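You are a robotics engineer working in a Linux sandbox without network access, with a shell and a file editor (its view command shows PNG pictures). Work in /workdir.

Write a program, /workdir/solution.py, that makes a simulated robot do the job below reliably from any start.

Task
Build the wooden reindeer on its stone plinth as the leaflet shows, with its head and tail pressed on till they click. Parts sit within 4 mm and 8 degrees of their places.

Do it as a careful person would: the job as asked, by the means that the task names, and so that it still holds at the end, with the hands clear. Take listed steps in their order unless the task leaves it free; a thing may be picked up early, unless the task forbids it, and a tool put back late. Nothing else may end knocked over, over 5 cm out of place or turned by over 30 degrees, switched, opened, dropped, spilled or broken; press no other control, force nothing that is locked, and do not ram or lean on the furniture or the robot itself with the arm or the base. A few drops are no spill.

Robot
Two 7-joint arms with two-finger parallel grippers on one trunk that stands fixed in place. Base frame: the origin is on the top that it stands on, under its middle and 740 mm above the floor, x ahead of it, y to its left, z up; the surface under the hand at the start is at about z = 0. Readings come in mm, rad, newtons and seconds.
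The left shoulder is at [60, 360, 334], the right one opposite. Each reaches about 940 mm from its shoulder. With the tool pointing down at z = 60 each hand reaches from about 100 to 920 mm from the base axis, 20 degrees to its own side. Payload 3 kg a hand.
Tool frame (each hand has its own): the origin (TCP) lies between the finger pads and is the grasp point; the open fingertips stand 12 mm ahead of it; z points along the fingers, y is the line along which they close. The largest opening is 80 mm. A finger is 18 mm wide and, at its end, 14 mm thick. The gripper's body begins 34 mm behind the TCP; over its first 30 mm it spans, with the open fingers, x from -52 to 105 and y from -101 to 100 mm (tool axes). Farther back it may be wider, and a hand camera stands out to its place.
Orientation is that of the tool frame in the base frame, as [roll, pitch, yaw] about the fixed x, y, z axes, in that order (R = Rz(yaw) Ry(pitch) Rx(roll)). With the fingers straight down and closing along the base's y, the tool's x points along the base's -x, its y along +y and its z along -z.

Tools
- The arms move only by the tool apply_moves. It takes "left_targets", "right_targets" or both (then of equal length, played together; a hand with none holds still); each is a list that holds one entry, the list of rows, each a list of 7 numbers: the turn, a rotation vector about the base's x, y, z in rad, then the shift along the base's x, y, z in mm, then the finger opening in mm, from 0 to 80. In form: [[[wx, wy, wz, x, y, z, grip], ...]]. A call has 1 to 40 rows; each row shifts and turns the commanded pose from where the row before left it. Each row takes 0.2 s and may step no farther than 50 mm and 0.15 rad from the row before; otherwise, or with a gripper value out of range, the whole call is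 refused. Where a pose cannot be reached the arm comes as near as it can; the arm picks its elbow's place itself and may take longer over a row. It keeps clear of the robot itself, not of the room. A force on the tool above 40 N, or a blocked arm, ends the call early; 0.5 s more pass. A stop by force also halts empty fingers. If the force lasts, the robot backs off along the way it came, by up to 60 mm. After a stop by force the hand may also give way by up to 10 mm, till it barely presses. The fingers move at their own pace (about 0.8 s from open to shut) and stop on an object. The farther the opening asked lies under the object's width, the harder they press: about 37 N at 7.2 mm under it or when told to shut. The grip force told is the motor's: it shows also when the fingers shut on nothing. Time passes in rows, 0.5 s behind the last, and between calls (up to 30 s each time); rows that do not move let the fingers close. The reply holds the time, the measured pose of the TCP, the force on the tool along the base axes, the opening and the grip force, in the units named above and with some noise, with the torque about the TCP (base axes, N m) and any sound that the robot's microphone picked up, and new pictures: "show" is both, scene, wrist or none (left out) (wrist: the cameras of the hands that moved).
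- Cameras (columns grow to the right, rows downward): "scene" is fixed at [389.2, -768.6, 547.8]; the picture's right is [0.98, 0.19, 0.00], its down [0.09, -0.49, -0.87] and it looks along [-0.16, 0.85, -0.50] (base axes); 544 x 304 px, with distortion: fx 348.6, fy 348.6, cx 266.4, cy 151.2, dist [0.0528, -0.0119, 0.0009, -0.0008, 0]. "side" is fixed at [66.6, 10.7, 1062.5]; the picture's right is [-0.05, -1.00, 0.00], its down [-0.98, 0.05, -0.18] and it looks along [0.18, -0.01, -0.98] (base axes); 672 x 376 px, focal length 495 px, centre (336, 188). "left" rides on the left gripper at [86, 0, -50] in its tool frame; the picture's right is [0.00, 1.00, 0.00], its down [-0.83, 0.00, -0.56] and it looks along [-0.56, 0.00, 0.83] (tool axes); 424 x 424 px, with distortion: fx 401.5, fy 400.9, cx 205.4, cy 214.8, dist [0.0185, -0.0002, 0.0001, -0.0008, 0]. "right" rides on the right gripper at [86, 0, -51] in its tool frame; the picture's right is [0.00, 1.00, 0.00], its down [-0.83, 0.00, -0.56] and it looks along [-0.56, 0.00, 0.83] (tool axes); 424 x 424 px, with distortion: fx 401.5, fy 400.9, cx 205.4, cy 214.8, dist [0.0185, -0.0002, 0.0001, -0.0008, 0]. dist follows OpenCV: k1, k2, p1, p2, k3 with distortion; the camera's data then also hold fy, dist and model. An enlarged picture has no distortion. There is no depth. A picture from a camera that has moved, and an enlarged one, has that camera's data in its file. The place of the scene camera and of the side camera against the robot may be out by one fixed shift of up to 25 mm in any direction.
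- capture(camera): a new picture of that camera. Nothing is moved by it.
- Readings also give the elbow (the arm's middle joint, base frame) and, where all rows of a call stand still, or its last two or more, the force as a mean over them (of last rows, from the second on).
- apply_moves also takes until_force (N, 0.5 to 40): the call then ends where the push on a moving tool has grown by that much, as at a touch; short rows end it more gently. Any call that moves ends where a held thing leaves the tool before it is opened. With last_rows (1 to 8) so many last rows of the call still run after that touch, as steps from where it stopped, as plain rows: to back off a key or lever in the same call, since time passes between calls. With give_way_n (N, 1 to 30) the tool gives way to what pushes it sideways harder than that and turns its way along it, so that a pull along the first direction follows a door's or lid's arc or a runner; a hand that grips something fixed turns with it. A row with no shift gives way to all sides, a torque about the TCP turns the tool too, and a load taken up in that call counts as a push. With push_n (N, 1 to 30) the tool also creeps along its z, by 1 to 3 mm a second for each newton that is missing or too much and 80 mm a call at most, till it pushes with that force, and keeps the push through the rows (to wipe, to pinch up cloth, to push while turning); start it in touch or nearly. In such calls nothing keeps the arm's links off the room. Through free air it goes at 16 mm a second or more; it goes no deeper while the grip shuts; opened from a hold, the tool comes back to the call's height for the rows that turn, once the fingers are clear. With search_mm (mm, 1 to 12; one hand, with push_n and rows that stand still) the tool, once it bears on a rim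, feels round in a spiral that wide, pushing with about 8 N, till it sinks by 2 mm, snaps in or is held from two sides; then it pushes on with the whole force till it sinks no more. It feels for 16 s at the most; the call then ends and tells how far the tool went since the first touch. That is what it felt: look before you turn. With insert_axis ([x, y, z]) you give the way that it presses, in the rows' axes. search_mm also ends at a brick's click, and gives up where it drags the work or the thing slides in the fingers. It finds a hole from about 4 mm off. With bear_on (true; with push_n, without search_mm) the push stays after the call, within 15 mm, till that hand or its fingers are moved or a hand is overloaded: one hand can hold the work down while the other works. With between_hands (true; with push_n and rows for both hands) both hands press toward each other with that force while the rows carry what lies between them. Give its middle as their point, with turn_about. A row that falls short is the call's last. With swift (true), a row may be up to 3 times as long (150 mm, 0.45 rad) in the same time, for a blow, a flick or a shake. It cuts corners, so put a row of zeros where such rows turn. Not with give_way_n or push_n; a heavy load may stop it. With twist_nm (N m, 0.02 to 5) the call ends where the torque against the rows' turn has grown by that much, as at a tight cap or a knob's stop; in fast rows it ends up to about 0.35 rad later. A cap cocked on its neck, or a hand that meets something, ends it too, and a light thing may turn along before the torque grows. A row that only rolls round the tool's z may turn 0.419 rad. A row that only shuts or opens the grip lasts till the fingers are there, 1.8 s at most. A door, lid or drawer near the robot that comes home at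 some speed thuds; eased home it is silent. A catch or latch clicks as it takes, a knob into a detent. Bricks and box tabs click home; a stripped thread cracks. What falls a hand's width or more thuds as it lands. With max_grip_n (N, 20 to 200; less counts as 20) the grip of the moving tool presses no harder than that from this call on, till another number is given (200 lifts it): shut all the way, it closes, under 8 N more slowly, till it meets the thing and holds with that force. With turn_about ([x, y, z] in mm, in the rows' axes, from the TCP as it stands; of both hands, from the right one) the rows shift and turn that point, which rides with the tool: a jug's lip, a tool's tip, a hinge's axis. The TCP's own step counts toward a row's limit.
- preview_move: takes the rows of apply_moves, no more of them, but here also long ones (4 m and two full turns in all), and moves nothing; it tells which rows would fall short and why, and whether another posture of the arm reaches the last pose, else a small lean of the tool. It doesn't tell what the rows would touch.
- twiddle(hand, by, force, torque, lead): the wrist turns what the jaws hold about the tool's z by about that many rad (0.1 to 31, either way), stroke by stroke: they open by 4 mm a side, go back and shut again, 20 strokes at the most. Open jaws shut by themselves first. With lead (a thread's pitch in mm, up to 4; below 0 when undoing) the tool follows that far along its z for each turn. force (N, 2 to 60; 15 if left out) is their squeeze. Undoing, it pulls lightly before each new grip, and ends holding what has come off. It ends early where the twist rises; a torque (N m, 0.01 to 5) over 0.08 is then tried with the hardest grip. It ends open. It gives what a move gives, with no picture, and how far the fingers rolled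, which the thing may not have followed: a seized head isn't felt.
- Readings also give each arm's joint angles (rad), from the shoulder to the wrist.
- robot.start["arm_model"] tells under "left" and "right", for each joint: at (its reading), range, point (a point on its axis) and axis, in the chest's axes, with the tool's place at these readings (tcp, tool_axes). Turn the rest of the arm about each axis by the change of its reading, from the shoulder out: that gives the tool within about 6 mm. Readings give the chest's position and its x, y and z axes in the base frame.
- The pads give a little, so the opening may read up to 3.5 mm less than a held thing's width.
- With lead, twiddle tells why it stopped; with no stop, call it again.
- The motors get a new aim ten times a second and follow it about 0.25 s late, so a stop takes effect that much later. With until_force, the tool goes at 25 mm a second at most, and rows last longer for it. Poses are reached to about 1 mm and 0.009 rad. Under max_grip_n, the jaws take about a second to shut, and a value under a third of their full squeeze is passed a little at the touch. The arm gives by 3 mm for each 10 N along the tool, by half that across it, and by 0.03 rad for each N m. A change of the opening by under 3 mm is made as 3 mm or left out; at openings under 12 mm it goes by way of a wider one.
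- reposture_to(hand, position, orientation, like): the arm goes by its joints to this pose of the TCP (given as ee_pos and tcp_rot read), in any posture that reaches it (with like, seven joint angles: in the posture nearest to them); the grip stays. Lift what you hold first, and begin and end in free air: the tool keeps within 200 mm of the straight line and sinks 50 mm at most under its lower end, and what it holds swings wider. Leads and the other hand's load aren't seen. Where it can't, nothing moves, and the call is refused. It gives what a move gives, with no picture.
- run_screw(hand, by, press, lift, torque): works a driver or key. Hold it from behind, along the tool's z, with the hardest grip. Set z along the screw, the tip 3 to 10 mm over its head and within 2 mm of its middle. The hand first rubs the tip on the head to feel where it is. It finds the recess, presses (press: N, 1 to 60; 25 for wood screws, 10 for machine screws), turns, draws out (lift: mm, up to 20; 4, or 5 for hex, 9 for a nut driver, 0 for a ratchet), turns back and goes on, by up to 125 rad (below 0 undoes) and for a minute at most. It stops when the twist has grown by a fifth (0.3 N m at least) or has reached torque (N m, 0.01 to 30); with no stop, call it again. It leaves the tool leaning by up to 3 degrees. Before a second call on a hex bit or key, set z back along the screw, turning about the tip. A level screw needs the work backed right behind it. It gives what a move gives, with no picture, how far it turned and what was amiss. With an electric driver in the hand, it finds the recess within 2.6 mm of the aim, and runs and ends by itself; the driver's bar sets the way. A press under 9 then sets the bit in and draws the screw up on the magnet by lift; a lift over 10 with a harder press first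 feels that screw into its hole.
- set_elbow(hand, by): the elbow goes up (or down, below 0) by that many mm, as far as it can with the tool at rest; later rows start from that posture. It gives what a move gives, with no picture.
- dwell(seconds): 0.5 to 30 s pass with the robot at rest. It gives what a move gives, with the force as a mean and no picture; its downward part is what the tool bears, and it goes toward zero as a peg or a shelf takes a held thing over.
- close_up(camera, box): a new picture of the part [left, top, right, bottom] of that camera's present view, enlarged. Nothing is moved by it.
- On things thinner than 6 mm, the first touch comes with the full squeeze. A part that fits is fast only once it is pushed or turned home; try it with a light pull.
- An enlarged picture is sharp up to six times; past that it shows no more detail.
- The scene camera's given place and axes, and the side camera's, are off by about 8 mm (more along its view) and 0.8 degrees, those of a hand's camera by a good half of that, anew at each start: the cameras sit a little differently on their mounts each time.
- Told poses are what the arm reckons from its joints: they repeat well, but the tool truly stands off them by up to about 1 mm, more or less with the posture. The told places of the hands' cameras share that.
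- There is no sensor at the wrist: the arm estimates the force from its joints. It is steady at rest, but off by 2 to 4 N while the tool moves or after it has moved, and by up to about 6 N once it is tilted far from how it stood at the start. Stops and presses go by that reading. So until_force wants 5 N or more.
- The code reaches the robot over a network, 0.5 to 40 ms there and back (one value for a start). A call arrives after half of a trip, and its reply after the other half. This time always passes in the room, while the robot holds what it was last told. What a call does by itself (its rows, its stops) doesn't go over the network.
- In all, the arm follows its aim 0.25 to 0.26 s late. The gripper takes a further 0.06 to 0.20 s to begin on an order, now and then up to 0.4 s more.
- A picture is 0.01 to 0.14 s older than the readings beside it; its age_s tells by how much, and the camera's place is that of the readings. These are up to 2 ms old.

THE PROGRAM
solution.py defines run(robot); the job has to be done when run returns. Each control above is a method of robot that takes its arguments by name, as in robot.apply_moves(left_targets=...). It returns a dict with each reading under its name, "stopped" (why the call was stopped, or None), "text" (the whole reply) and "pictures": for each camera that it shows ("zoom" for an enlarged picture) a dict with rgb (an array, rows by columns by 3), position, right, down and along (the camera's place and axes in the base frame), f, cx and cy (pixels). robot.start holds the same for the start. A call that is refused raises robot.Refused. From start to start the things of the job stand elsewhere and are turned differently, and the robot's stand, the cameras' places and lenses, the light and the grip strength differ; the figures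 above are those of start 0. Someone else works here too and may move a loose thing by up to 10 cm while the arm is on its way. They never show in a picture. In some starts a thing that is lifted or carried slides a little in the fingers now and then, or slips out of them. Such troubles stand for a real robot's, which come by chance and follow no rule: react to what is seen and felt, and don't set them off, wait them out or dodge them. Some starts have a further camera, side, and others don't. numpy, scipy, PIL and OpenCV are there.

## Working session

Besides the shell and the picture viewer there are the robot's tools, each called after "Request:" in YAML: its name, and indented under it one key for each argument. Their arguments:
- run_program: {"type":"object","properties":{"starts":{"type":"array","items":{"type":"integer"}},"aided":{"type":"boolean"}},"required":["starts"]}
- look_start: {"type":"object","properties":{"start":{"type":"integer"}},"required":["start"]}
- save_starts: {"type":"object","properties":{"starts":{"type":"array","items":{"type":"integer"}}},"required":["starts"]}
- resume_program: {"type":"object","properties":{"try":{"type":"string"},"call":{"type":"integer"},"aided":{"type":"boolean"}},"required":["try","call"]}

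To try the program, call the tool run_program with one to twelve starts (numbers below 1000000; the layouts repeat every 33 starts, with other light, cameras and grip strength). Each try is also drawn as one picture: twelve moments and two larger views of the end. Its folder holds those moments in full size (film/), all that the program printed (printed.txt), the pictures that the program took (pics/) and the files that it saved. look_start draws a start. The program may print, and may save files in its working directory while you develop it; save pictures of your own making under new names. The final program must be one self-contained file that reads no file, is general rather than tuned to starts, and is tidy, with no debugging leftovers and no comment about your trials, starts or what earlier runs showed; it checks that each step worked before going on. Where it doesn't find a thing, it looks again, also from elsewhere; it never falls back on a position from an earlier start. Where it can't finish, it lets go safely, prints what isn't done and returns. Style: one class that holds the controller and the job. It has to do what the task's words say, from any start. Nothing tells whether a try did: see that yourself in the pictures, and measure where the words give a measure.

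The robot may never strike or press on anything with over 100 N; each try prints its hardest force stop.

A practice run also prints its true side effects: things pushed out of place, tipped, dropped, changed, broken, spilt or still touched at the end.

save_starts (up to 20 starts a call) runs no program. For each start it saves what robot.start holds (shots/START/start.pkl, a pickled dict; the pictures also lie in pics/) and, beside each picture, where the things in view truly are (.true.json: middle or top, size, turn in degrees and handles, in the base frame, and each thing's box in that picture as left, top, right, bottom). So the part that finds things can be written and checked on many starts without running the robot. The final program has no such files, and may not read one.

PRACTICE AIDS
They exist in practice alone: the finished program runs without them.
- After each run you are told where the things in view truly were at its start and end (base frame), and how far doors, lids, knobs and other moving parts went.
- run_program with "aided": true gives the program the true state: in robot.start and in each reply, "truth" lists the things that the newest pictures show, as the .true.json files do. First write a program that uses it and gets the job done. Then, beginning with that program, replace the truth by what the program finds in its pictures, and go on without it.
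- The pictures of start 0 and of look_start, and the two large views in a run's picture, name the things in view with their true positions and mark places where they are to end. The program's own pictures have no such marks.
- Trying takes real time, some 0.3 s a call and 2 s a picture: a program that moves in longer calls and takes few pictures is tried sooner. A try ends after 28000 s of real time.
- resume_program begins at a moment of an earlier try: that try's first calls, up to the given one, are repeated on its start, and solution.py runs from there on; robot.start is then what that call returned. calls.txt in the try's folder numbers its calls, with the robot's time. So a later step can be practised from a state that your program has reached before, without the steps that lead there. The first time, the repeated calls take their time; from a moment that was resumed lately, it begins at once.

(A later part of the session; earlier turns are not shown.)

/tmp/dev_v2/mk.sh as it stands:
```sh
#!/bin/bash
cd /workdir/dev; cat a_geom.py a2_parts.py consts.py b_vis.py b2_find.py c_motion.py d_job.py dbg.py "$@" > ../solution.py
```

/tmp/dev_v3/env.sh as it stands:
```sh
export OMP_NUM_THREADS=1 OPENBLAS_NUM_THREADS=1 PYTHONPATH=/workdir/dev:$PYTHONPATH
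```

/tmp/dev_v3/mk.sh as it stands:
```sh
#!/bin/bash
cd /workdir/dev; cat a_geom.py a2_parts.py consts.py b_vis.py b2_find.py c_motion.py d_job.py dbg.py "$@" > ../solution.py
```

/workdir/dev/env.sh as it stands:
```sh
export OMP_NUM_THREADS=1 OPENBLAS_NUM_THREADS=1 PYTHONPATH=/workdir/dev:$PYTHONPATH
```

```bash
cd /workdir; . dev/env.sh; ./dev/mk.sh; rm /tmp/cases_013*; grep -E "inspect.*head" runs/017_start154/trace.txt runs/017_start160/trace.txt runs/017_start152/trace.txt runs/017_start158/trace.txt| sed 's/  */ /g' | cut -c10-170 | uniq -f3 | head -30; (python3 dev/replay.py 017_start154 > /tmp/r1.txt 2>&1; python3 dev/replay.py 017_start152 > /tmp/r3.txt 2>&1) & (python3 dev/replay.py 017_start160 > /tmp/r2.txt 2>&1 &) ; rm -f /tmp/m.png; python3 -c "
import cv2,glob,numpy as np
f=[sorted(glob.glob('/workdir/runs/017_start154/*inspect_head*'))[i] for i in (1,4)]+[sorted(glob.glob('/workdir/runs/017_start160/*inspect_head*'))[1],sorted(glob.glob('/workdir/runs/017_start152/*inspect_antler*'))[-1]]
im=[cv2.imread(x) for x in f]; print(f)
cv2.imwrite('/tmp/m.png',np.vstack([np.hstack(im[:2]),np.hstack(im[2:])]))"
```

```text
start154/trace.txt:277 inspect: True right head mid [ 270.3 -208.4 33.7] [ 267.7 -192.3 17.3] yaw -80.8 tilt 0.7 agree [0.76] 
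start154/trace.txt:309 inspect: True right head mid [390. -29.1 23.2] [384.8 -46.5 37.6] yaw 25.8 tilt 122.1 agree [0.77] (9s)
start154/trace.txt:309 inspect: True right head mid [390. -29.1 23.2] [384.8 -46.5 37.6] yaw 25.8 tilt 122.1 agree [0.77] (19s)
start154/trace.txt:336 inspect: True left head mid [590.1 4.8 16.9] [606.6 4.5 33.2] yaw -179.7 tilt 178.7 agree [0.79] 
start154/trace.txt:359 inspect: True left head mid [651.3 77.9 16.4] [667.6 75.9 32.7] yaw 173.6 tilt 179.1 agree [0.79] 
start154/trace.txt:359 inspect: True left head mid [651.3 77.9 16.4] [667.6 75.9 32.7] yaw 173.6 tilt 179.1 agree [0.79] (11s)
start154/trace.txt:369 inspect: True left head mid [651.1 77.6 16.1] [667.3 75.7 32.5] yaw 173.6 tilt 179.4 agree [0.80] 
start154/trace.txt:381 inspect: True left head mid [651. 77.9 16. ] [667.3 76.1 32.4] yaw 173.5 tilt 179.4 agree [0.80] 
start154/trace.txt:392 inspect: True left head mid [651.4 78. 16.4] [667.6 75.9 32.7] yaw 173.6 tilt 179.1 agree [0.80] 
start154/trace.txt:403 inspect: True left head mid [651. 77.7 16. ] [667.2 75.8 32.4] yaw 173.5 tilt 179.3 agree [0.80] 
start154/trace.txt:413 inspect: True left head mid [651.4 77.6 16.1] [667.7 75.8 32.5] yaw 173.5 tilt 179.4 agree [0.81] 
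start154/trace.txt:423 inspect: True left head mid [651.1 77.5 16.1] [667.4 75.7 32.4] yaw 173.6 tilt 179.5 agree [0.81] 
start154/trace.txt:434 inspect: True left head mid [651.3 77.8 16.1] [667.6 75.9 32.4] yaw 173.6 tilt 179.5 agree [0.80] 
start154/trace.txt:444 inspect: True left head mid [651.1 77.8 16.2] [667.4 75.9 32.5] yaw 173.6 tilt 179.5 agree [0.81] 
start154/trace.txt:455 inspect: True left head mid [651. 78. 16.3] [667.2 76.1 32.6] yaw 173.7 tilt 179.2 agree [0.80] 
start154/trace.txt:465 inspect: True left head mid [651.1 77.7 16. ] [667.3 75.8 32.4] yaw 173.4 tilt 179.3 agree [0.80] 
start160/trace.txt:312 inspect: True right head mid [ 258.1 -306.1 34.3] [ 259. -289.7 17.9] yaw -93.4 tilt 0.5 agree [0.77] 
start160/trace.txt:345 inspect: True right head mid [ 298.8 -308.6 35.6] [ 285.4 -290. 38.6] yaw -98.1 tilt 79.9 agree [0.67] 
start160/trace.txt:345 inspect: True right head mid [ 298.8 -308.6 35.6] [ 285.4 -290. 38.6] yaw -98.1 tilt 79.9 agree [0.67] (11s)
start160/trace.txt:359 inspect: True right head mid [ 296. -326.3 35.6] [ 282.1 -308.1 38.6] yaw -96.5 tilt 80.1 agree [0.69] 
start160/trace.txt:373 inspect: True right head mid [ 283.9 -351. 35.6] [ 269.9 -332.8 38.6] yaw -96.2 tilt 80.0 agree [0.73] (8s)
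start160/trace.txt:388 inspect: True right head mid [ 281. -369. 35.7] [ 265.4 -352.2 38.7] yaw -91.2 tilt 80.1 agree [0.55] 
start160/trace.txt:404 inspect: True right head mid [ 277.3 -397.3 38.2] [ 262.1 -379.8 37.2] yaw -92.4 tilt 78.9 agree [0.56] 
start160/trace.txt:415 inspect: True right head mid [ 277.1 -395.6 35.7] [ 261.5 -378.7 38.6] yaw -91.3 tilt 79.9 agree [0.57] 
start160/trace.txt:431 inspect: True right head mid [ 275.1 -423.6 35.9] [ 259.6 -406.7 39.2] yaw -91.8 tilt 80.7 agree [0.71] 
start152/trace.txt:317 inspect: True right head mid [ 258.6 -371.5 32.8] [ 260.8 -355.3 16.4] yaw -97.6 tilt 0.5 agree [0.73] 
start152/trace.txt:353 inspect: True right head mid [ 342.1 -145.3 16. ] [ 338.3 -161.2 -0.4] yaw 76.8 tilt 0.4 agree [0.80] 
start152/trace.txt:353 inspect: True right head mid [ 342.1 -145.3 16. ] [ 338.3 -161.2 -0.4] yaw 76.8 tilt 0.4 agree [0.80] (12s)
start158/trace.txt:324 inspect: True right head mid [ 273.4 -363. 33.6] [ 271.8 -346.7 17.3] yaw -83.9 tilt 0.5 agree [0.74] 
start158/trace.txt:350 inspect: True right head mid [ 284.1 -353.6 38.8] [ 275.3 -338.3 23.9] yaw -82.0 tilt 23.8 agree [0.75] (9s)
['/workdir/runs/017_start154/d309_inspect_head.jpg', '/workdir/runs/017_start154/d369_inspect_head.jpg', '/workdir/runs/017_start160/d345_inspect_head.jpg', '/workdir/runs/017_start152/d599_inspect_antler.jpg']
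```

View /tmp/m.png

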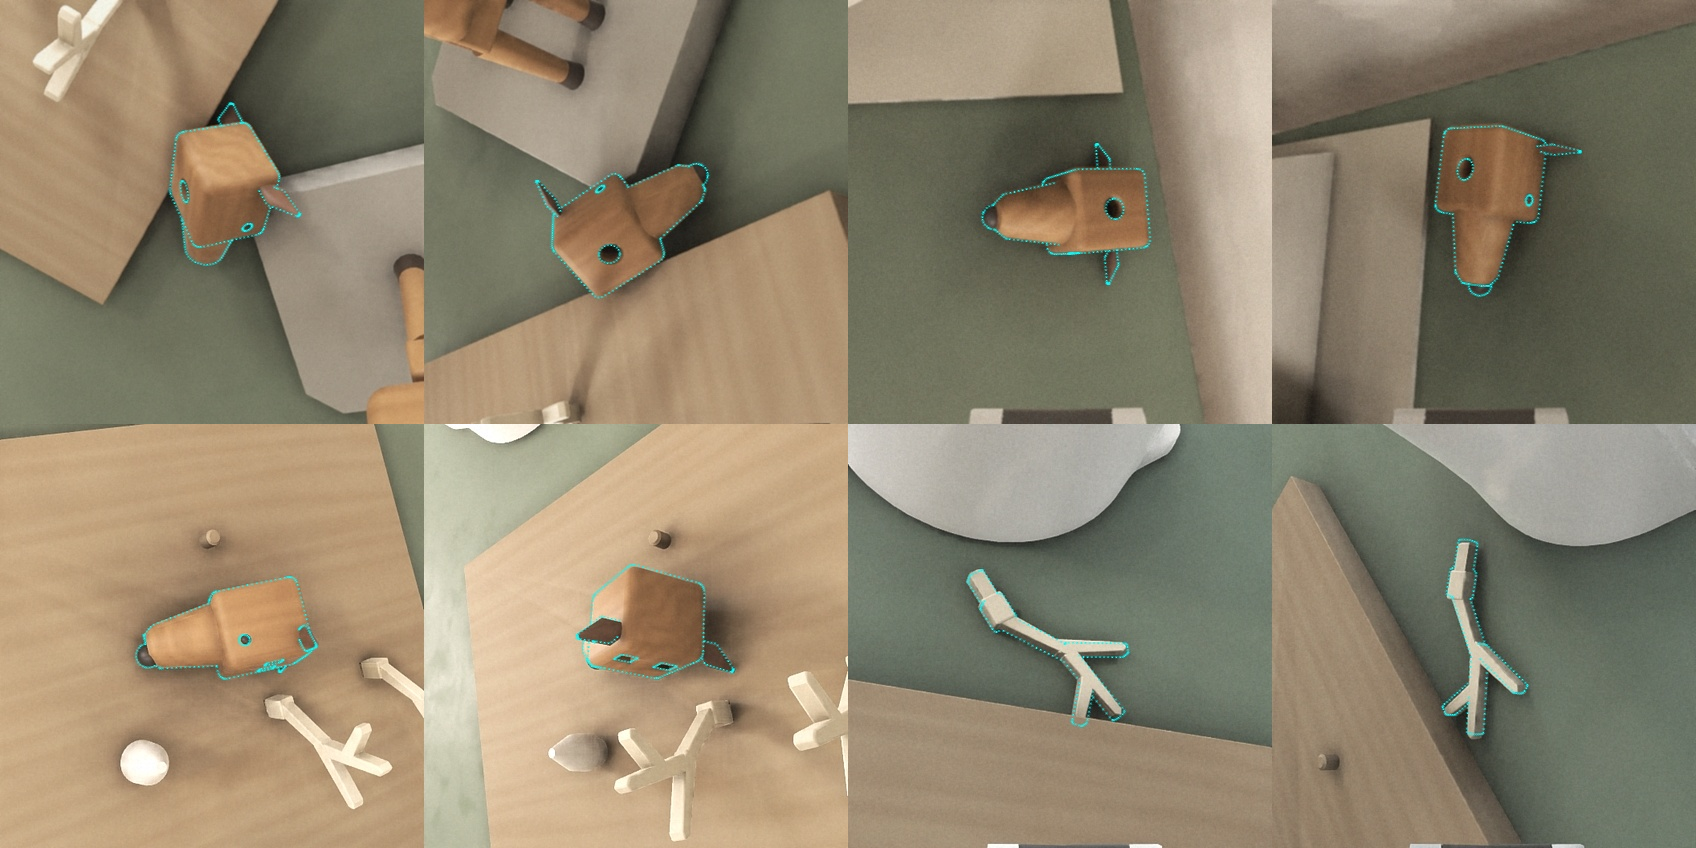

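```bash
cd /workdir; ls dev; wc -l dev/*.py; cat /tmp/r1.txt | tail -5; cat /tmp/r2.txt | tail -5; cat /tmp/r3.txt | tail -5; ls -la /tmp/cases_017*; ps aux | grep replay | head
```

```text
a2_parts.py
a_geom.py
b2_find.py
b_vis.py
base.py
c_motion.py
cal0.pkl
calib0.py
cam0.py
cases.py
consts.py
d_job.py
data.py
dbg.py
ed.py
env.sh
kin0.py
mk.sh
mont.py
nom.py
ortho.py
plantest.py
replay.py
sab.py
shapefit.py
shapes0.py
sum.py
t1.py
   208 dev/a2_parts.py
   191 dev/a_geom.py
   366 dev/b2_find.py
   146 dev/b_vis.py
   124 dev/base.py
   302 dev/c_motion.py
    32 dev/calib0.py
    20 dev/cam0.py
    13 dev/cases.py
    71 dev/consts.py
   667 dev/d_job.py
    40 dev/data.py
   140 dev/dbg.py
     9 dev/ed.py
    35 dev/kin0.py
    12 dev/mont.py
    15 dev/nom.py
    40 dev/ortho.py
    31 dev/plantest.py
    41 dev/replay.py
     1 dev/sab.py
    61 dev/shapefit.py
    38 dev/shapes0.py
    26 dev/sum.py
    19 dev/t1.py
  2648 total
agent     5792  0.0  0.0   4320  2644 ?        S    01:42   0:00 grep replaycat: /tmp/r3.txt: No such file or directory
ls: cannot access '/tmp/cases_017*': No such file or directory
```

```bash
cd /workdir; cat dev/a_geom.py dev/a2_parts.py dev/consts.py
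```

```text
import contextlib
import copy
import functools
import itertools
from types import SimpleNamespace as Record

import cv2
import numpy as np
from scipy.linalg import block_diag
from scipy.spatial import ConvexHull
from scipy.spatial.transform import Rotation

X, Y, Z = np.eye(3)
HANDS = ("left", "right")
OTHER = {"left": "right", "right": "left"}


# ---------------------------------------------------------------- geometry

def unit(v):
    v = np.asarray(v, float)
    return v / np.maximum(np.linalg.norm(v, axis=-1, keepdims=True), 1e-12)


def spin(vector):
    """Rotation matrices of rotation vectors."""
    return Rotation.from_rotvec(vector).as_matrix()


def spin_of(matrix):
    """Rotation vectors of rotation matrices."""
    return Rotation.from_matrix(matrix).as_rotvec()


def turn(axis, degrees):
    return spin(np.multiply.outer(np.radians(degrees), axis))


def swing(a, b):
    """The shortest rotation that takes direction a to direction b."""
    return Rotation.align_vectors([b], [a])[0].as_matrix()


def angle(a, b):
    """Degrees between directions."""
    return np.degrees(np.arccos(np.clip((unit(a) * unit(b)).sum(-1), -1, 1)))


def frame(position=(0, 0, 0), axes=np.eye(3)):
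    """4 x 4 poses from positions and rotation matrices."""
    position, axes = np.asarray(position, float), np.asarray(axes, float)
    pose = np.zeros(np.broadcast_shapes(position.shape[:-1], axes.shape[:-2]) + (4, 4))
    pose[..., :3, :3], pose[..., :3, 3], pose[..., 3, 3] = axes, position, 1
    return pose


def inverse(pose):
    axes = np.swapaxes(pose[..., :3, :3], -1, -2)
    return frame(-(axes @ pose[..., :3, 3:])[..., 0], axes)


def carry(pose, points):
    """Points of a frame, given in the frame that its pose is given in."""
    points = np.asarray(points, float)
    if points.ndim == 1:
        return pose[..., :3, :3] @ points + pose[..., :3, 3]
    return points @ np.swapaxes(pose[..., :3, :3], -1, -2) + pose[..., None, :3, 3]


def shifted(pose, shift):
    return frame(shift) @ pose


def nudged(pose, twist, pivot):
    """A pose turned by twist[:3] about a pivot and shifted by twist[3:]."""
    axes = spin(twist[:3])
    return frame(pivot + twist[3:] - axes @ pivot, axes) @ pose


def twist_between(a, b, point=(0, 0, 0)):
    """Turn from pose a to pose b, and the shift of a point that rides with them."""
    return np.r_[spin_of(b[:3, :3] @ a[:3, :3].T), carry(b, point) - carry(a, point)]


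def box_distance(points, pose, half):
    """Signed distance of points from a box."""
    d = np.abs((points - pose[:3, 3]) @ pose[:3, :3]) - half
    return np.sqrt((np.maximum(d, 0) ** 2).sum(-1)) + np.minimum(d.max(-1), 0)


# ---------------------------------------------------------------- shapes

CORNERS = np.array(list(itertools.product((-1, 1), repeat=3)), float)


def solid(points, tone, pose=np.eye(4), paint=False):
    """A convex piece: its planes, its box, and samples along its edges."""
    local = np.asarray(points, float)
    points = carry(pose, local)
    hull = ConvexHull(points)
    samples = []
    for face, (corners, neighbours) in enumerate(zip(hull.simplices, hull.neighbors)):
        for k, other in enumerate(neighbours):
            n1, n2 = hull.equations[face, :3], hull.equations[other, :3]
            if other > face and n1 @ n2 < 0.99999:
                a, b = points[np.delete(corners, k)]
                length = np.linalg.norm(b - a)
                count = int(np.ceil(length / (1.5 + length / 60)))
                samples += [np.r_[a + (b - a) * (i + 0.5) / count, (b - a) / length, n1, n2, length / count]
                            for i in range(count)]
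    low, high = local.min(0), local.max(0)
    return Record(points=points[hull.vertices], tone=tone, paint=paint, edges=np.array(samples),
                  planes=np.unique(hull.equations.round(6), axis=0),
                  box=(pose @ frame((low + high) / 2), (high - low) / 2))


def block(size, centre, tone, radius=0.0, axes=np.eye(3)):
    """A box, with rounded edges if a radius is given."""
    steps = np.radians(np.linspace(0, 90, 4 if radius > 2 else 3))
    octant = np.array([[np.cos(a) * np.cos(b), np.sin(a) * np.cos(b), np.sin(b)] for a in steps for b in steps])
    points = (CORNERS[:, None] * (np.array(size) / 2 - radius + radius * octant)).reshape(-1, 3)
    return solid(np.unique(points.round(6), axis=0), tone, frame(centre, axes))


def turned(profile, foot, tone, axes=np.eye(3), squash=1.0, paint=False):
    """A body of revolution about its z from (radius, height) pairs."""
    around = np.radians(np.arange(0, 360, 18))
    points = [[squash * r * np.cos(a), r * np.sin(a), z] for r, z in profile for a in around]
    return solid(points, tone, frame(foot, axes), paint)


def ball(radius, centre, tone):
    return block([2 * radius] * 3, centre, tone, radius)


def disc(radius, centre, tone, axes=np.eye(3)):
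    """A round mark or hole on a face."""
    return turned([(radius, -0.05), (radius, 0.05)], centre, tone, axes, paint=True)


def square(side, centre):
    """A square hole in a level face."""
    return solid(CORNERS * [side / 2, side / 2, 0.05], "hole", frame(centre), paint=True)


def tine(a, b, width, thickness):
    """A flat branch between two points of the y-z plane."""
    a, b = np.r_[0, a], np.r_[0, b]
    return block([thickness, width, np.linalg.norm(b - a)], (a + b) / 2, "white", 1.0, swing(Z, b - a))


def shape(solids, boxes=None):
    """The model of a thing, joined from convex pieces."""
    bulk = [s for s in solids if not s.paint]
    edges, tones = [], []
    for s in solids:
        keep = np.ones(len(s.edges), bool)
        for other in bulk:
            if other is not s:
                depth = (s.edges[:, :3] @ other.planes[:, :3].T + other.planes[:, 3]).max(1)
                keep &= depth > (0.2 if other.tone == s.tone else -0.2)
        edges.append(s.edges[keep])
        tones += [s.tone] * keep.sum()
    edges, points = np.vstack(edges), np.vstack([s.points for s in bulk])
    centre = (points.min(0) + points.max(0)) / 2
    skin = edges[np.unique((edges[:, :3] // 5), axis=0, return_index=True)[1], :3]
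    return Record(solids=solids, skin=skin, corners=points[ConvexHull(points).vertices], centre=centre,
                  radius=np.linalg.norm(points - centre, axis=1).max(),
                  planes=np.vstack([s.planes for s in bulk]),
                  starts=np.cumsum([0] + [len(s.planes) for s in bulk[:-1]]),
                  boxes=boxes or [s.box for s in bulk],
                  points=edges[:, :3], tangents=edges[:, 3:6], faces=edges[:, 6:12].reshape(-1, 2, 3),
                  lengths=edges[:, 12], tones=np.array(tones))


def hidden(points, eye, model, pose, margin):
    """Which points a thing, swollen by a margin, hides from an eye."""
    back = inverse(pose)
    points, eye = carry(back, points), carry(back, eye)
    rays = eye - points
    along = np.clip(((model.centre - points) * rays).sum(1) / (rays * rays).sum(1), 0, 1)
    near = np.linalg.norm(points + along[:, None] * rays - model.centre, axis=1) < model.radius + margin + 1
    result = np.zeros(len(points), bool)
    if near.any():
        slope = rays[near] @ model.planes[:, :3].T + 1e-9
        cut = (margin - points[near] @ model.planes[:, :3].T - model.planes[:, 3]) / slope
        enter = np.maximum.reduceat(np.where(slope < 0, cut, 0), model.starts, axis=1)
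        leave = np.minimum.reduceat(np.where(slope > 0, cut, 1), model.starts, axis=1)
        result[near] = (np.maximum(enter, 0) < np.minimum(leave, 1)).any(1)
    return result


def plinth_shape():
    top = [[sx * x, sy * y] for sx in (-1, 1) for sy in (-1, 1) for x, y in ((100, 45), (85, 60))]
    return shape([solid([[*p, z] for p in top for z in (-22, 0)], "stone")]
                 + [disc(4.2, [x, y, 0], "hole") for x in (-40, 40) for y in (-15, 15)])


def leg_shape():
    tenon = [[sx * a, sy * a, z] for sx in (-1, 1) for sy in (-1, 1) for a, z in ((5, 70), (5, 82.5), (3.5, 84))]
    solids = [block([16, 40, 18], [0, 0, 61], "wood", 2), solid(tenon, "pale")]
    for y in (-15, 15):
        solids += [turned([(6.8, 0), (5.5, 9)], [0, y, 0], "dark"),
                   turned([(5.5, 9), (7.1, 54)], [0, y, 0], "wood"),
                   turned([(2.7, -14), (3.7, -13), (3.7, 0)], [0, y, 0], "pale")]
    return shape(solids)


def body_shape():
    return shape([block([128, 42, 40], [0, 0, 20], "wood", 8),
                  turned([(10.5, 38), (9.5, 72)], [43, 0, 0], "wood"),
                  turned([(4, 72), (4, 82), (3, 83)], [43, 0, 0], "pale"),
                  disc(3.8, [-48, 0, 40], "hole"), square(11, [-40, 0, 0]), square(11, [40, 0, 0])]
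                 + [disc(3, [x, y, 40.1], "white") for x, y in ((-34, -6), (-28, 8), (-16, -7), (-4, 7), (8, -6))])


def collar_shape():
    wall = ((17.3, -6), (17.3, 6), (12.3, 6), (11.1, 4.8), (11.1, -4.8), (12.3, -6))
    return shape([solid([[r * np.cos(a), r * np.sin(a), z] for a in np.radians([start, start + 18]) for r, z in wall], "red")
                  for start in range(0, 360, 18)], boxes=[(np.eye(4), np.array([17.0, 17.0, 6.0]))])


def head_shape():
    solids = [block([36, 34, 32], [0, 0, 16], "wood", 3.4),
              turned([(13.3, 17), (9, 42.2), (5.8, 46)], [0, 0, 14.5], "wood", turn(Y, 90)),
              ball(5, [46, 0, 17.3], "dark"), disc(4.3, [0, 0, 0], "hole")]
    for side in (-1, 1):
        solids += [square(6.6, [-2, side * 8.5, 32]), disc(2.1, [9, side * 17.1, 22], "dark", turn(X, 90)),
                   turned([(1.9, 0), (5.1, 7), (0.8, 18.2)], [-13, side * 16, 24], "ear", turn(X, -side * 65), 0.4)]
    return shape(solids)


def antler_shape():
    return shape([block([6.2, 6.2, 13], [0, 0, -5.5], "white", 0.8), block([8, 9, 12], [0, 0, 6], "white", 1.2),
                  tine((-0.2, 10), (16.4, 34.3), 5.2, 6), tine((15.7, 31), (20.4, 65.2), 4.8, 6),
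                  tine((15.4, 31.2), (39.6, 44), 4.6, 6), tine((17.5, 46.3), (4, 59.2), 4.8, 6)])


def tail_shape():
    return shape([turned([(6, 0), (8.5, 7), (8, 16), (2, 28)], [0, 0, 0], "white"),
                  turned([(2.5, -12), (3.5, -11), (3.5, 0)], [0, 0, 0], "pale")])


def board_shape():
    return shape([block([270, 280, 18], [0, 0, -9], "board")])


def sheet_shape():
    """The leaflet, which stands like a tent; the origin is the middle of its front foot."""
    side = ((0, 0), (90, 265), (135, 265), (195, 0))
    return shape([solid([[x, y, z] for y in (-210, 210) for x, z in side], "paper")],
                 boxes=[(frame(axes=turn(Y, 19)) @ frame([60, 0, 140]), np.array([66, 216, 146])),
                        (frame([145, 0, 135]), np.array([55, 216, 135]))])


@functools.lru_cache(None)
def hand_shape(gap, camera):
    """The gripper in its tool frame, with or without its camera."""
    solids = [solid([[sx * x, sy * 102, z] for sx in (-1, 1) for sy in (-1, 1) for x, z in ((19, -34), (31, -112))], "hand"),
              block([24, 30, 32], [-41, 0, -66], "hand")]
    solids += [block([26, 26, 26], [93, 0, -67], "hand", 0, turn(Y, -34))] * camera
    pad = [(9, -6.5), (9, 9), (6, 12.3)]
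    shank = [(9, 8, -6.5), (9, 15, -6.5), (10.5, 11, -34), (10.5, 26.5, -34), (10.5, 26.5, -22)]
    for side in (-1, 1):
        solids += [solid([[sx * x, side * (gap / 2 + y), z] for sx in (-1, 1) for x, z in pad for y in (0, 14.5)], "hand"),
                   solid([[sx * x, side * (gap / 2 + y), z] for sx in (-1, 1) for x, y, z in shank], "hand")]
    return shape(solids)


def finger_points(gap):
    """Points on both fingers in the tool frame."""
    finger = [(x, y, z) for x in (-9, -3, 3, 9) for y in (0, 7, 14.5) for z in (-6, 1.5, 9) if y != 7 or abs(x) == 9]
    finger += [(x, y, 12.3) for x in (-6, 0, 6) for y in (0, 7, 14.5)]
    finger += [(x, y, z) for x in (-10.5, 0, 10.5) for y, z in ((11, -15), (21, -15), (11, -26), (26.5, -24))]
    return np.array([(x, side * (gap / 2 + y), z) for side in (-1, 1) for x, y, z in finger])


# ---------------------------------------------------------------- arms

REST_POSTURE = np.array([0, -0.1, 0, 2.3, 0, 0.8, -0.6])
PARKED = np.array([0, -0.6, 0, 2.1, 0, 1.4, 0])
JOINT_MARGINS = np.array([0.12] * 6 + [0.24])
# Balls (x, y, z, radius) that fill the gripper's body and the wrist, in the tool frame.
PALM_BALLS = np.array([(x, y, -39, 5) for x in (-14, 0, 14) for y in np.linspace(-96, 96, 17)]
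                      + [(0, y, -53, 19.5) for y in np.linspace(-83, 83, 13)]
                      + [(0, y, -86, 31) for y in np.linspace(-72, 72, 7)]
                      + [(*([93, 0, -67] + turn(Y, -34) @ corner * 6.5), 8.5) for corner in CORNERS]
                      + [(-41, 0, -66, 23), (70, 0, -82, 9), (50, 0, -90, 9)], float)
WRIST_BALLS = np.array([(0, 0, -250, 50), (0, 0, -207, 56), (0, 0, -165, 50), (0, 0, -130, 46), (0, 64, -134, 29)], float)
BULK_BALLS = np.array([(0, y, -70, 38) for y in (-68, -34, 0, 34, 68)]
                      + [(93, 0, -67, 23), (-41, 0, -66, 23), (0, 45, -8, 25), (0, -45, -8, 25), (0, 0, -8, 25)], float)


def arm_model(told, chest):
    """Joint axes and ranges of an arm, in the base frame."""
    axes = unit(np.array(told["axis"]) @ chest[:3, :3].T)
    u, _, v = np.linalg.svd(np.array(told["tool_axes"]).T)
    low, high = np.array(told["range"]).T
    return Record(at=np.array(told["at"]), low=low, high=high, points=carry(chest, told["point"]), axes=axes,
                  cross=np.cross(np.eye(3), axes[:, None]), tool=chest @ frame(told["tcp"], u @ v))


def forward(arm, joints):
    """Tool poses, joint points and joint axes of many postures."""
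    count = len(joints)
    axes, shift = np.tile(np.eye(3), (count, 1, 1)), np.zeros((count, 3))
    points, directions = np.empty((2, count, 7, 3))
    sine, versine = np.sin(joints - arm.at), 1 - np.cos(joints - arm.at)
    for i, cross in enumerate(arm.cross):
        points[:, i], directions[:, i] = axes @ arm.points[i] + shift, axes @ arm.axes[i]
        axes = axes @ (np.eye(3) + sine[:, i, None, None] * cross + versine[:, i, None, None] * (cross @ cross))
        shift = points[:, i] - axes @ arm.points[i]
    return frame(shift, axes) @ arm.tool, points, directions


def solve(arm, goals, joints, rounds=30):
    """Postures near the given ones that reach the goal poses, and which of them do."""
    low, high = arm.low + JOINT_MARGINS, arm.high - JOINT_MARGINS
    joints, miss = np.clip(joints, low, high), np.full(len(joints), np.inf)
    live = np.arange(len(joints))
    for _ in range(rounds):
        tool, points, directions = forward(arm, joints[live])
        error = np.hstack([(goals[live, :3, 3] - tool[:, :3, 3]) / 300,
                           spin_of(goals[live, :3, :3] @ tool[:, :3, :3].transpose(0, 2, 1))])
        miss[live] = np.linalg.norm(error, axis=1)
        busy = miss[live] > 5e-4
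        if not busy.any():
            break
        jacobian = np.concatenate([np.cross(directions, tool[:, None, :3, 3] - points) / 300, directions], 2)[busy]
        live, error = live[busy], error[busy]
        error *= np.minimum(1, 0.7 / miss[live])[:, None]
        for _ in range(2):
            step = (jacobian @ np.linalg.solve(jacobian.transpose(0, 2, 1) @ jacobian + 2e-3 * np.eye(6), error[..., None]))[..., 0]
            jacobian = jacobian * ~((joints[live] <= low) & (step < 0) | (joints[live] >= high) & (step > 0))[..., None]
        joints[live] = np.clip(joints[live] + step, low, high)
    return joints, miss < 2e-3


def link_balls(arm, joints):
    """Tool poses, and the arm as balls from the shoulder to the fingers: centres and radii."""
    tool, points, axes = forward(arm, joints)
    shoulder, upper, elbow, wrist = (points[:, i] for i in (1, 2, 3, 4))
    forearm = axes[:, 4] * np.sign(((wrist - elbow) * axes[:, 4]).sum(1))[:, None]
    balls = [(shoulder + 68 * axes[:, 1], 64), (shoulder - 68 * axes[:, 1], 64), (shoulder, 66),
             (0.7 * shoulder + 0.3 * upper, 62), (0.35 * shoulder + 0.65 * upper, 62),
             (elbow + 52 * axes[:, 3], 60), (elbow - 52 * axes[:, 3], 60), (wrist - 310 * forearm, 62),
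             (wrist - 230 * forearm, 60), (wrist - 120 * forearm + 45 * axes[:, 5], 55),
             (wrist - 120 * forearm - 45 * axes[:, 5], 55), (wrist + 68 * axes[:, 5], 56),
             (wrist - 68 * axes[:, 5], 56), (wrist, 58)]
    on_tool = np.vstack([WRIST_BALLS, BULK_BALLS])
    centres = np.concatenate([np.stack([c for c, _ in balls], 1), carry(tool, on_tool[:, :3])], 1)
    return tool, centres, np.r_[[r for _, r in balls], on_tool[:, 3]]


def distance(centres, radii, obstacles, cap=40.0):
    """For each set of balls, its least distance (up to cap) from obstacles: boxes swollen by a radius."""
    result = np.full(len(centres), float(cap))
    middle = centres.mean(1)
    reach = (np.linalg.norm(centres - middle[:, None], axis=2) + radii).max(1)
    for pose, half, swell in obstacles:
        near = box_distance(middle, pose, half) - reach - swell < result
        if near.any():
            result[near] = np.minimum(result[near], (box_distance(centres[near], pose, half) - radii).min(1) - swell)
    return result


def slab(low, high):
    """An upright obstacle between two corners."""
    return frame(np.add(low, high) / 2), np.subtract(high, low) / 2, 0.0


def path_length(path):
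    return np.linalg.norm(np.diff(path, axis=0), axis=1).sum()


def shortcut(path, free):
    """A path without the stops that free straight moves can skip."""
    kept = [0]
    while kept[-1] < len(path) - 1:
        ahead = path[kept[-1] + 1:]
        kept.append(kept[-1] + 1 + max(np.flatnonzero(free(np.broadcast_to(path[kept[-1]], ahead.shape), ahead)), default=0))
    return list(path[kept])


def finger_room(tools, gap, obstacles, cap=40.0):
    return distance(carry(tools, finger_points(gap)), 0.0, obstacles, cap)


def palm_room(tools, obstacles, cap=40.0):
    return distance(carry(tools, PALM_BALLS[:, :3]), PALM_BALLS[:, 3], obstacles, cap)


def backed(tools, length):
    """Tool poses drawn back along the fingers."""
    return tools @ frame([0, 0, -length])


def boxes_of(thing, swell=0.0):
    return [(thing.pose @ pose, half, swell) for pose, half in thing.model.boxes]



# ---------------------------------------------------------------- the kit

PLINTH_TOP, BOARD_TOP = 22.0, 18.0
FLOORS = (0, BOARD_TOP)
ORDER = ("leg", "leg", "body", "collar", "head", "antler", "antler", "tail")
MODELS = {"plinth": plinth_shape(), "board": board_shape(), "sheet": sheet_shape(), "leg": leg_shape(), "body": body_shape(),
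          "collar": collar_shape(), "head": head_shape(), "antler": antler_shape(), "tail": tail_shape()}
ROUND, HALF_ROUND = range(0, 360, 15), range(0, 180, 15)
SAME, FLIPPED, SPUN = (frame(axes=turn(Z, yaws)) for yaws in ([0], [0, 180], ROUND))

# tone: the material that gives it away.        twins: its symmetries.
# rests: (what points down, how deep it sticks in a board, yaws).
# lays: the sides on which it may be laid down.
# holds: (point, closing axis, width, how far the pads may sit off the point, cost).
# parent, seats: where it belongs.              tips: its points that meet the parent first.
# depth: how far it slides home from there.     clicks: whether it has to be pressed till it clicks.
PARTS = {
    "leg": Record(
        tone="wood", twins=FLIPPED, rests=[(-Z, 14, HALF_ROUND), (X, 0, ROUND), (Y, 0, ROUND)],
        lays=[X], holds=[((0, 0, 58), X, 16, 7, 0), ((0, 0, 48), Y, 44, 9, 0.8), ((0, 0, 22), Y, 43, 9, 1.5)],
        parent="plinth", seats=frame([[-40, 0, 0], [40, 0, 0]]), tips=[(0, -15, -14), (0, 15, -14)], depth=14, clicks=False),
    "body": Record(
        tone="wood", twins=SAME, rests=[(-Z, 0, ROUND), (Y, 0, ROUND), (-Y, 0, ROUND), ((-0.4, 0, 0.9), 0, ROUND)],
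        lays=[-Z, Y, -Y], holds=[((-3, 0, 22), Y, 42, 9, 0), ((-3, 0, 20), Z, 40, 9, 1), ((43, 0, 57), X, 20, 5, 3)],
        parent="plinth", seats=frame([0, 0, 70]) @ FLIPPED, tips=[(-40, 0, 0), (40, 0, 0)], depth=14, clicks=False),
    "collar": Record(
        tone="red", twins=np.vstack([SPUN, frame(axes=turn(X, 180)) @ SPUN]),
        rests=[(-Z, 0, [0]), ((0.4, 0, -0.9), 0, ROUND), ((1, 0, -1), 0, ROUND), (X, 0, HALF_ROUND)],
        lays=[-Z, X], holds=[((0, 0, 0), Y, 36, 7, 0), ((-9, 0, 0), Z, 12, 7, 2)],
        parent="body", seats=frame([[43, 0, 46]]), tips=[(0, 0, -6)], depth=43, clicks=False),
    "head": Record(
        tone="wood", twins=SAME,
        rests=[(-Z, 0, ROUND), (Z, 0, ROUND), (-X, 0, ROUND), ((0, 0.9, -0.45), 0, ROUND), ((0, -0.9, -0.45), 0, ROUND)],
        lays=[-Z, Z, -X], holds=[((2, 0, 15), Y, 34, 9, 0), ((3, 0, 16), Z, 32, 7, 1), ((16.5, 0, 17.3), X, 69, 4, 1.5)],
        parent="body", seats=frame([[43, 0, 72]]), tips=[(0, 0, 0)], depth=11, clicks=True),
    "antler": Record(
        tone="white", twins=SAME, rests=[(-Z, 12, ROUND), (X, 0, ROUND), (-X, 0, ROUND)],
        lays=[X, -X], holds=[((0, 17, 39), X, 6, 6, 0), ((0, 8, 22), (0, 0.826, -0.564), 5.2, 9, 2)],
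        parent="head", seats=frame([[-2, 8.5, 32], [-2, -8.5, 32]]) @ FLIPPED, tips=[(0, 0, -12)], depth=12, clicks=False),
    "tail": Record(
        tone="white", twins=SPUN, rests=[(-Z, 12, [0]), (X, 0, ROUND)],
        lays=[X], holds=[((0, 0, 11.5), Y, 17, 6, 0), ((0, 0, 8), Z, 40, 6, 2)],
        parent="body", seats=frame([[-48, 0, 40]]), tips=[(0, 0, -12)], depth=12, clicks=True)}

# Any way up, for a part that has fallen and leans on something.
TUMBLED = [(down, 0, ROUND) for down in itertools.product(range(-2, 3), repeat=3) if np.abs(down).max() == 2]

# How far a fit may move a thing: three turns (rad) and three shifts (mm).
LOOSE = (0.15, 0.15, 0.3, 10, 10, 6)
LEVEL = (0.002, 0.002, 0.1, 15, 15, 0.3)
KNOWN = (0.02, 0.02, 0.04, 3, 3, 0.7)
RESTING = (0.03, 0.03, 0.1, 4, 4, 0.15)
TRIM = (0.001, 0.001, 0.008, 2, 2, 0.15)
SEATED = (0.05, 0.05, 0.1, 2, 2, 3)
HELD = (0.015, 0.12, 0.015, 4, 1, 4)
FIRM = (0.005, 0.02, 0.005, 0.5, 0.3, 0.5)
# The same for a built part against the others, for all of them together, for a view, and for a camera on its hand.
PLAY = (0.01, 0.01, 0.02, 0.6, 0.6, 0.5)
SWAY = (0.003, 0.003, 0.01, 1.5, 1.5, 0.8)
VIEW_SLACK = (0.002, 0.002, 0.002, 0.8, 0.8, 0.8)
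MOUNT_SLACK = (0.012, 0.012, 0.012, 8, 8, 8)

# How a part may have turned and slid between the pads, along the tool's axes.
SLIPS = [(0, tilt, 0, x, 0, z) for tilt in (0, -0.12, 0.12, -0.35, 0.35, -0.6, 0.6) for x in (0, -5, 5) for z in (0, -5, 5, 10, 15)]

BLUSH = np.array([0.83, -0.55])
APPROACH, LIFT, ABOVE_PARTS = 45.0, 60.0, 112.0
ATTEMPTS = 14
```

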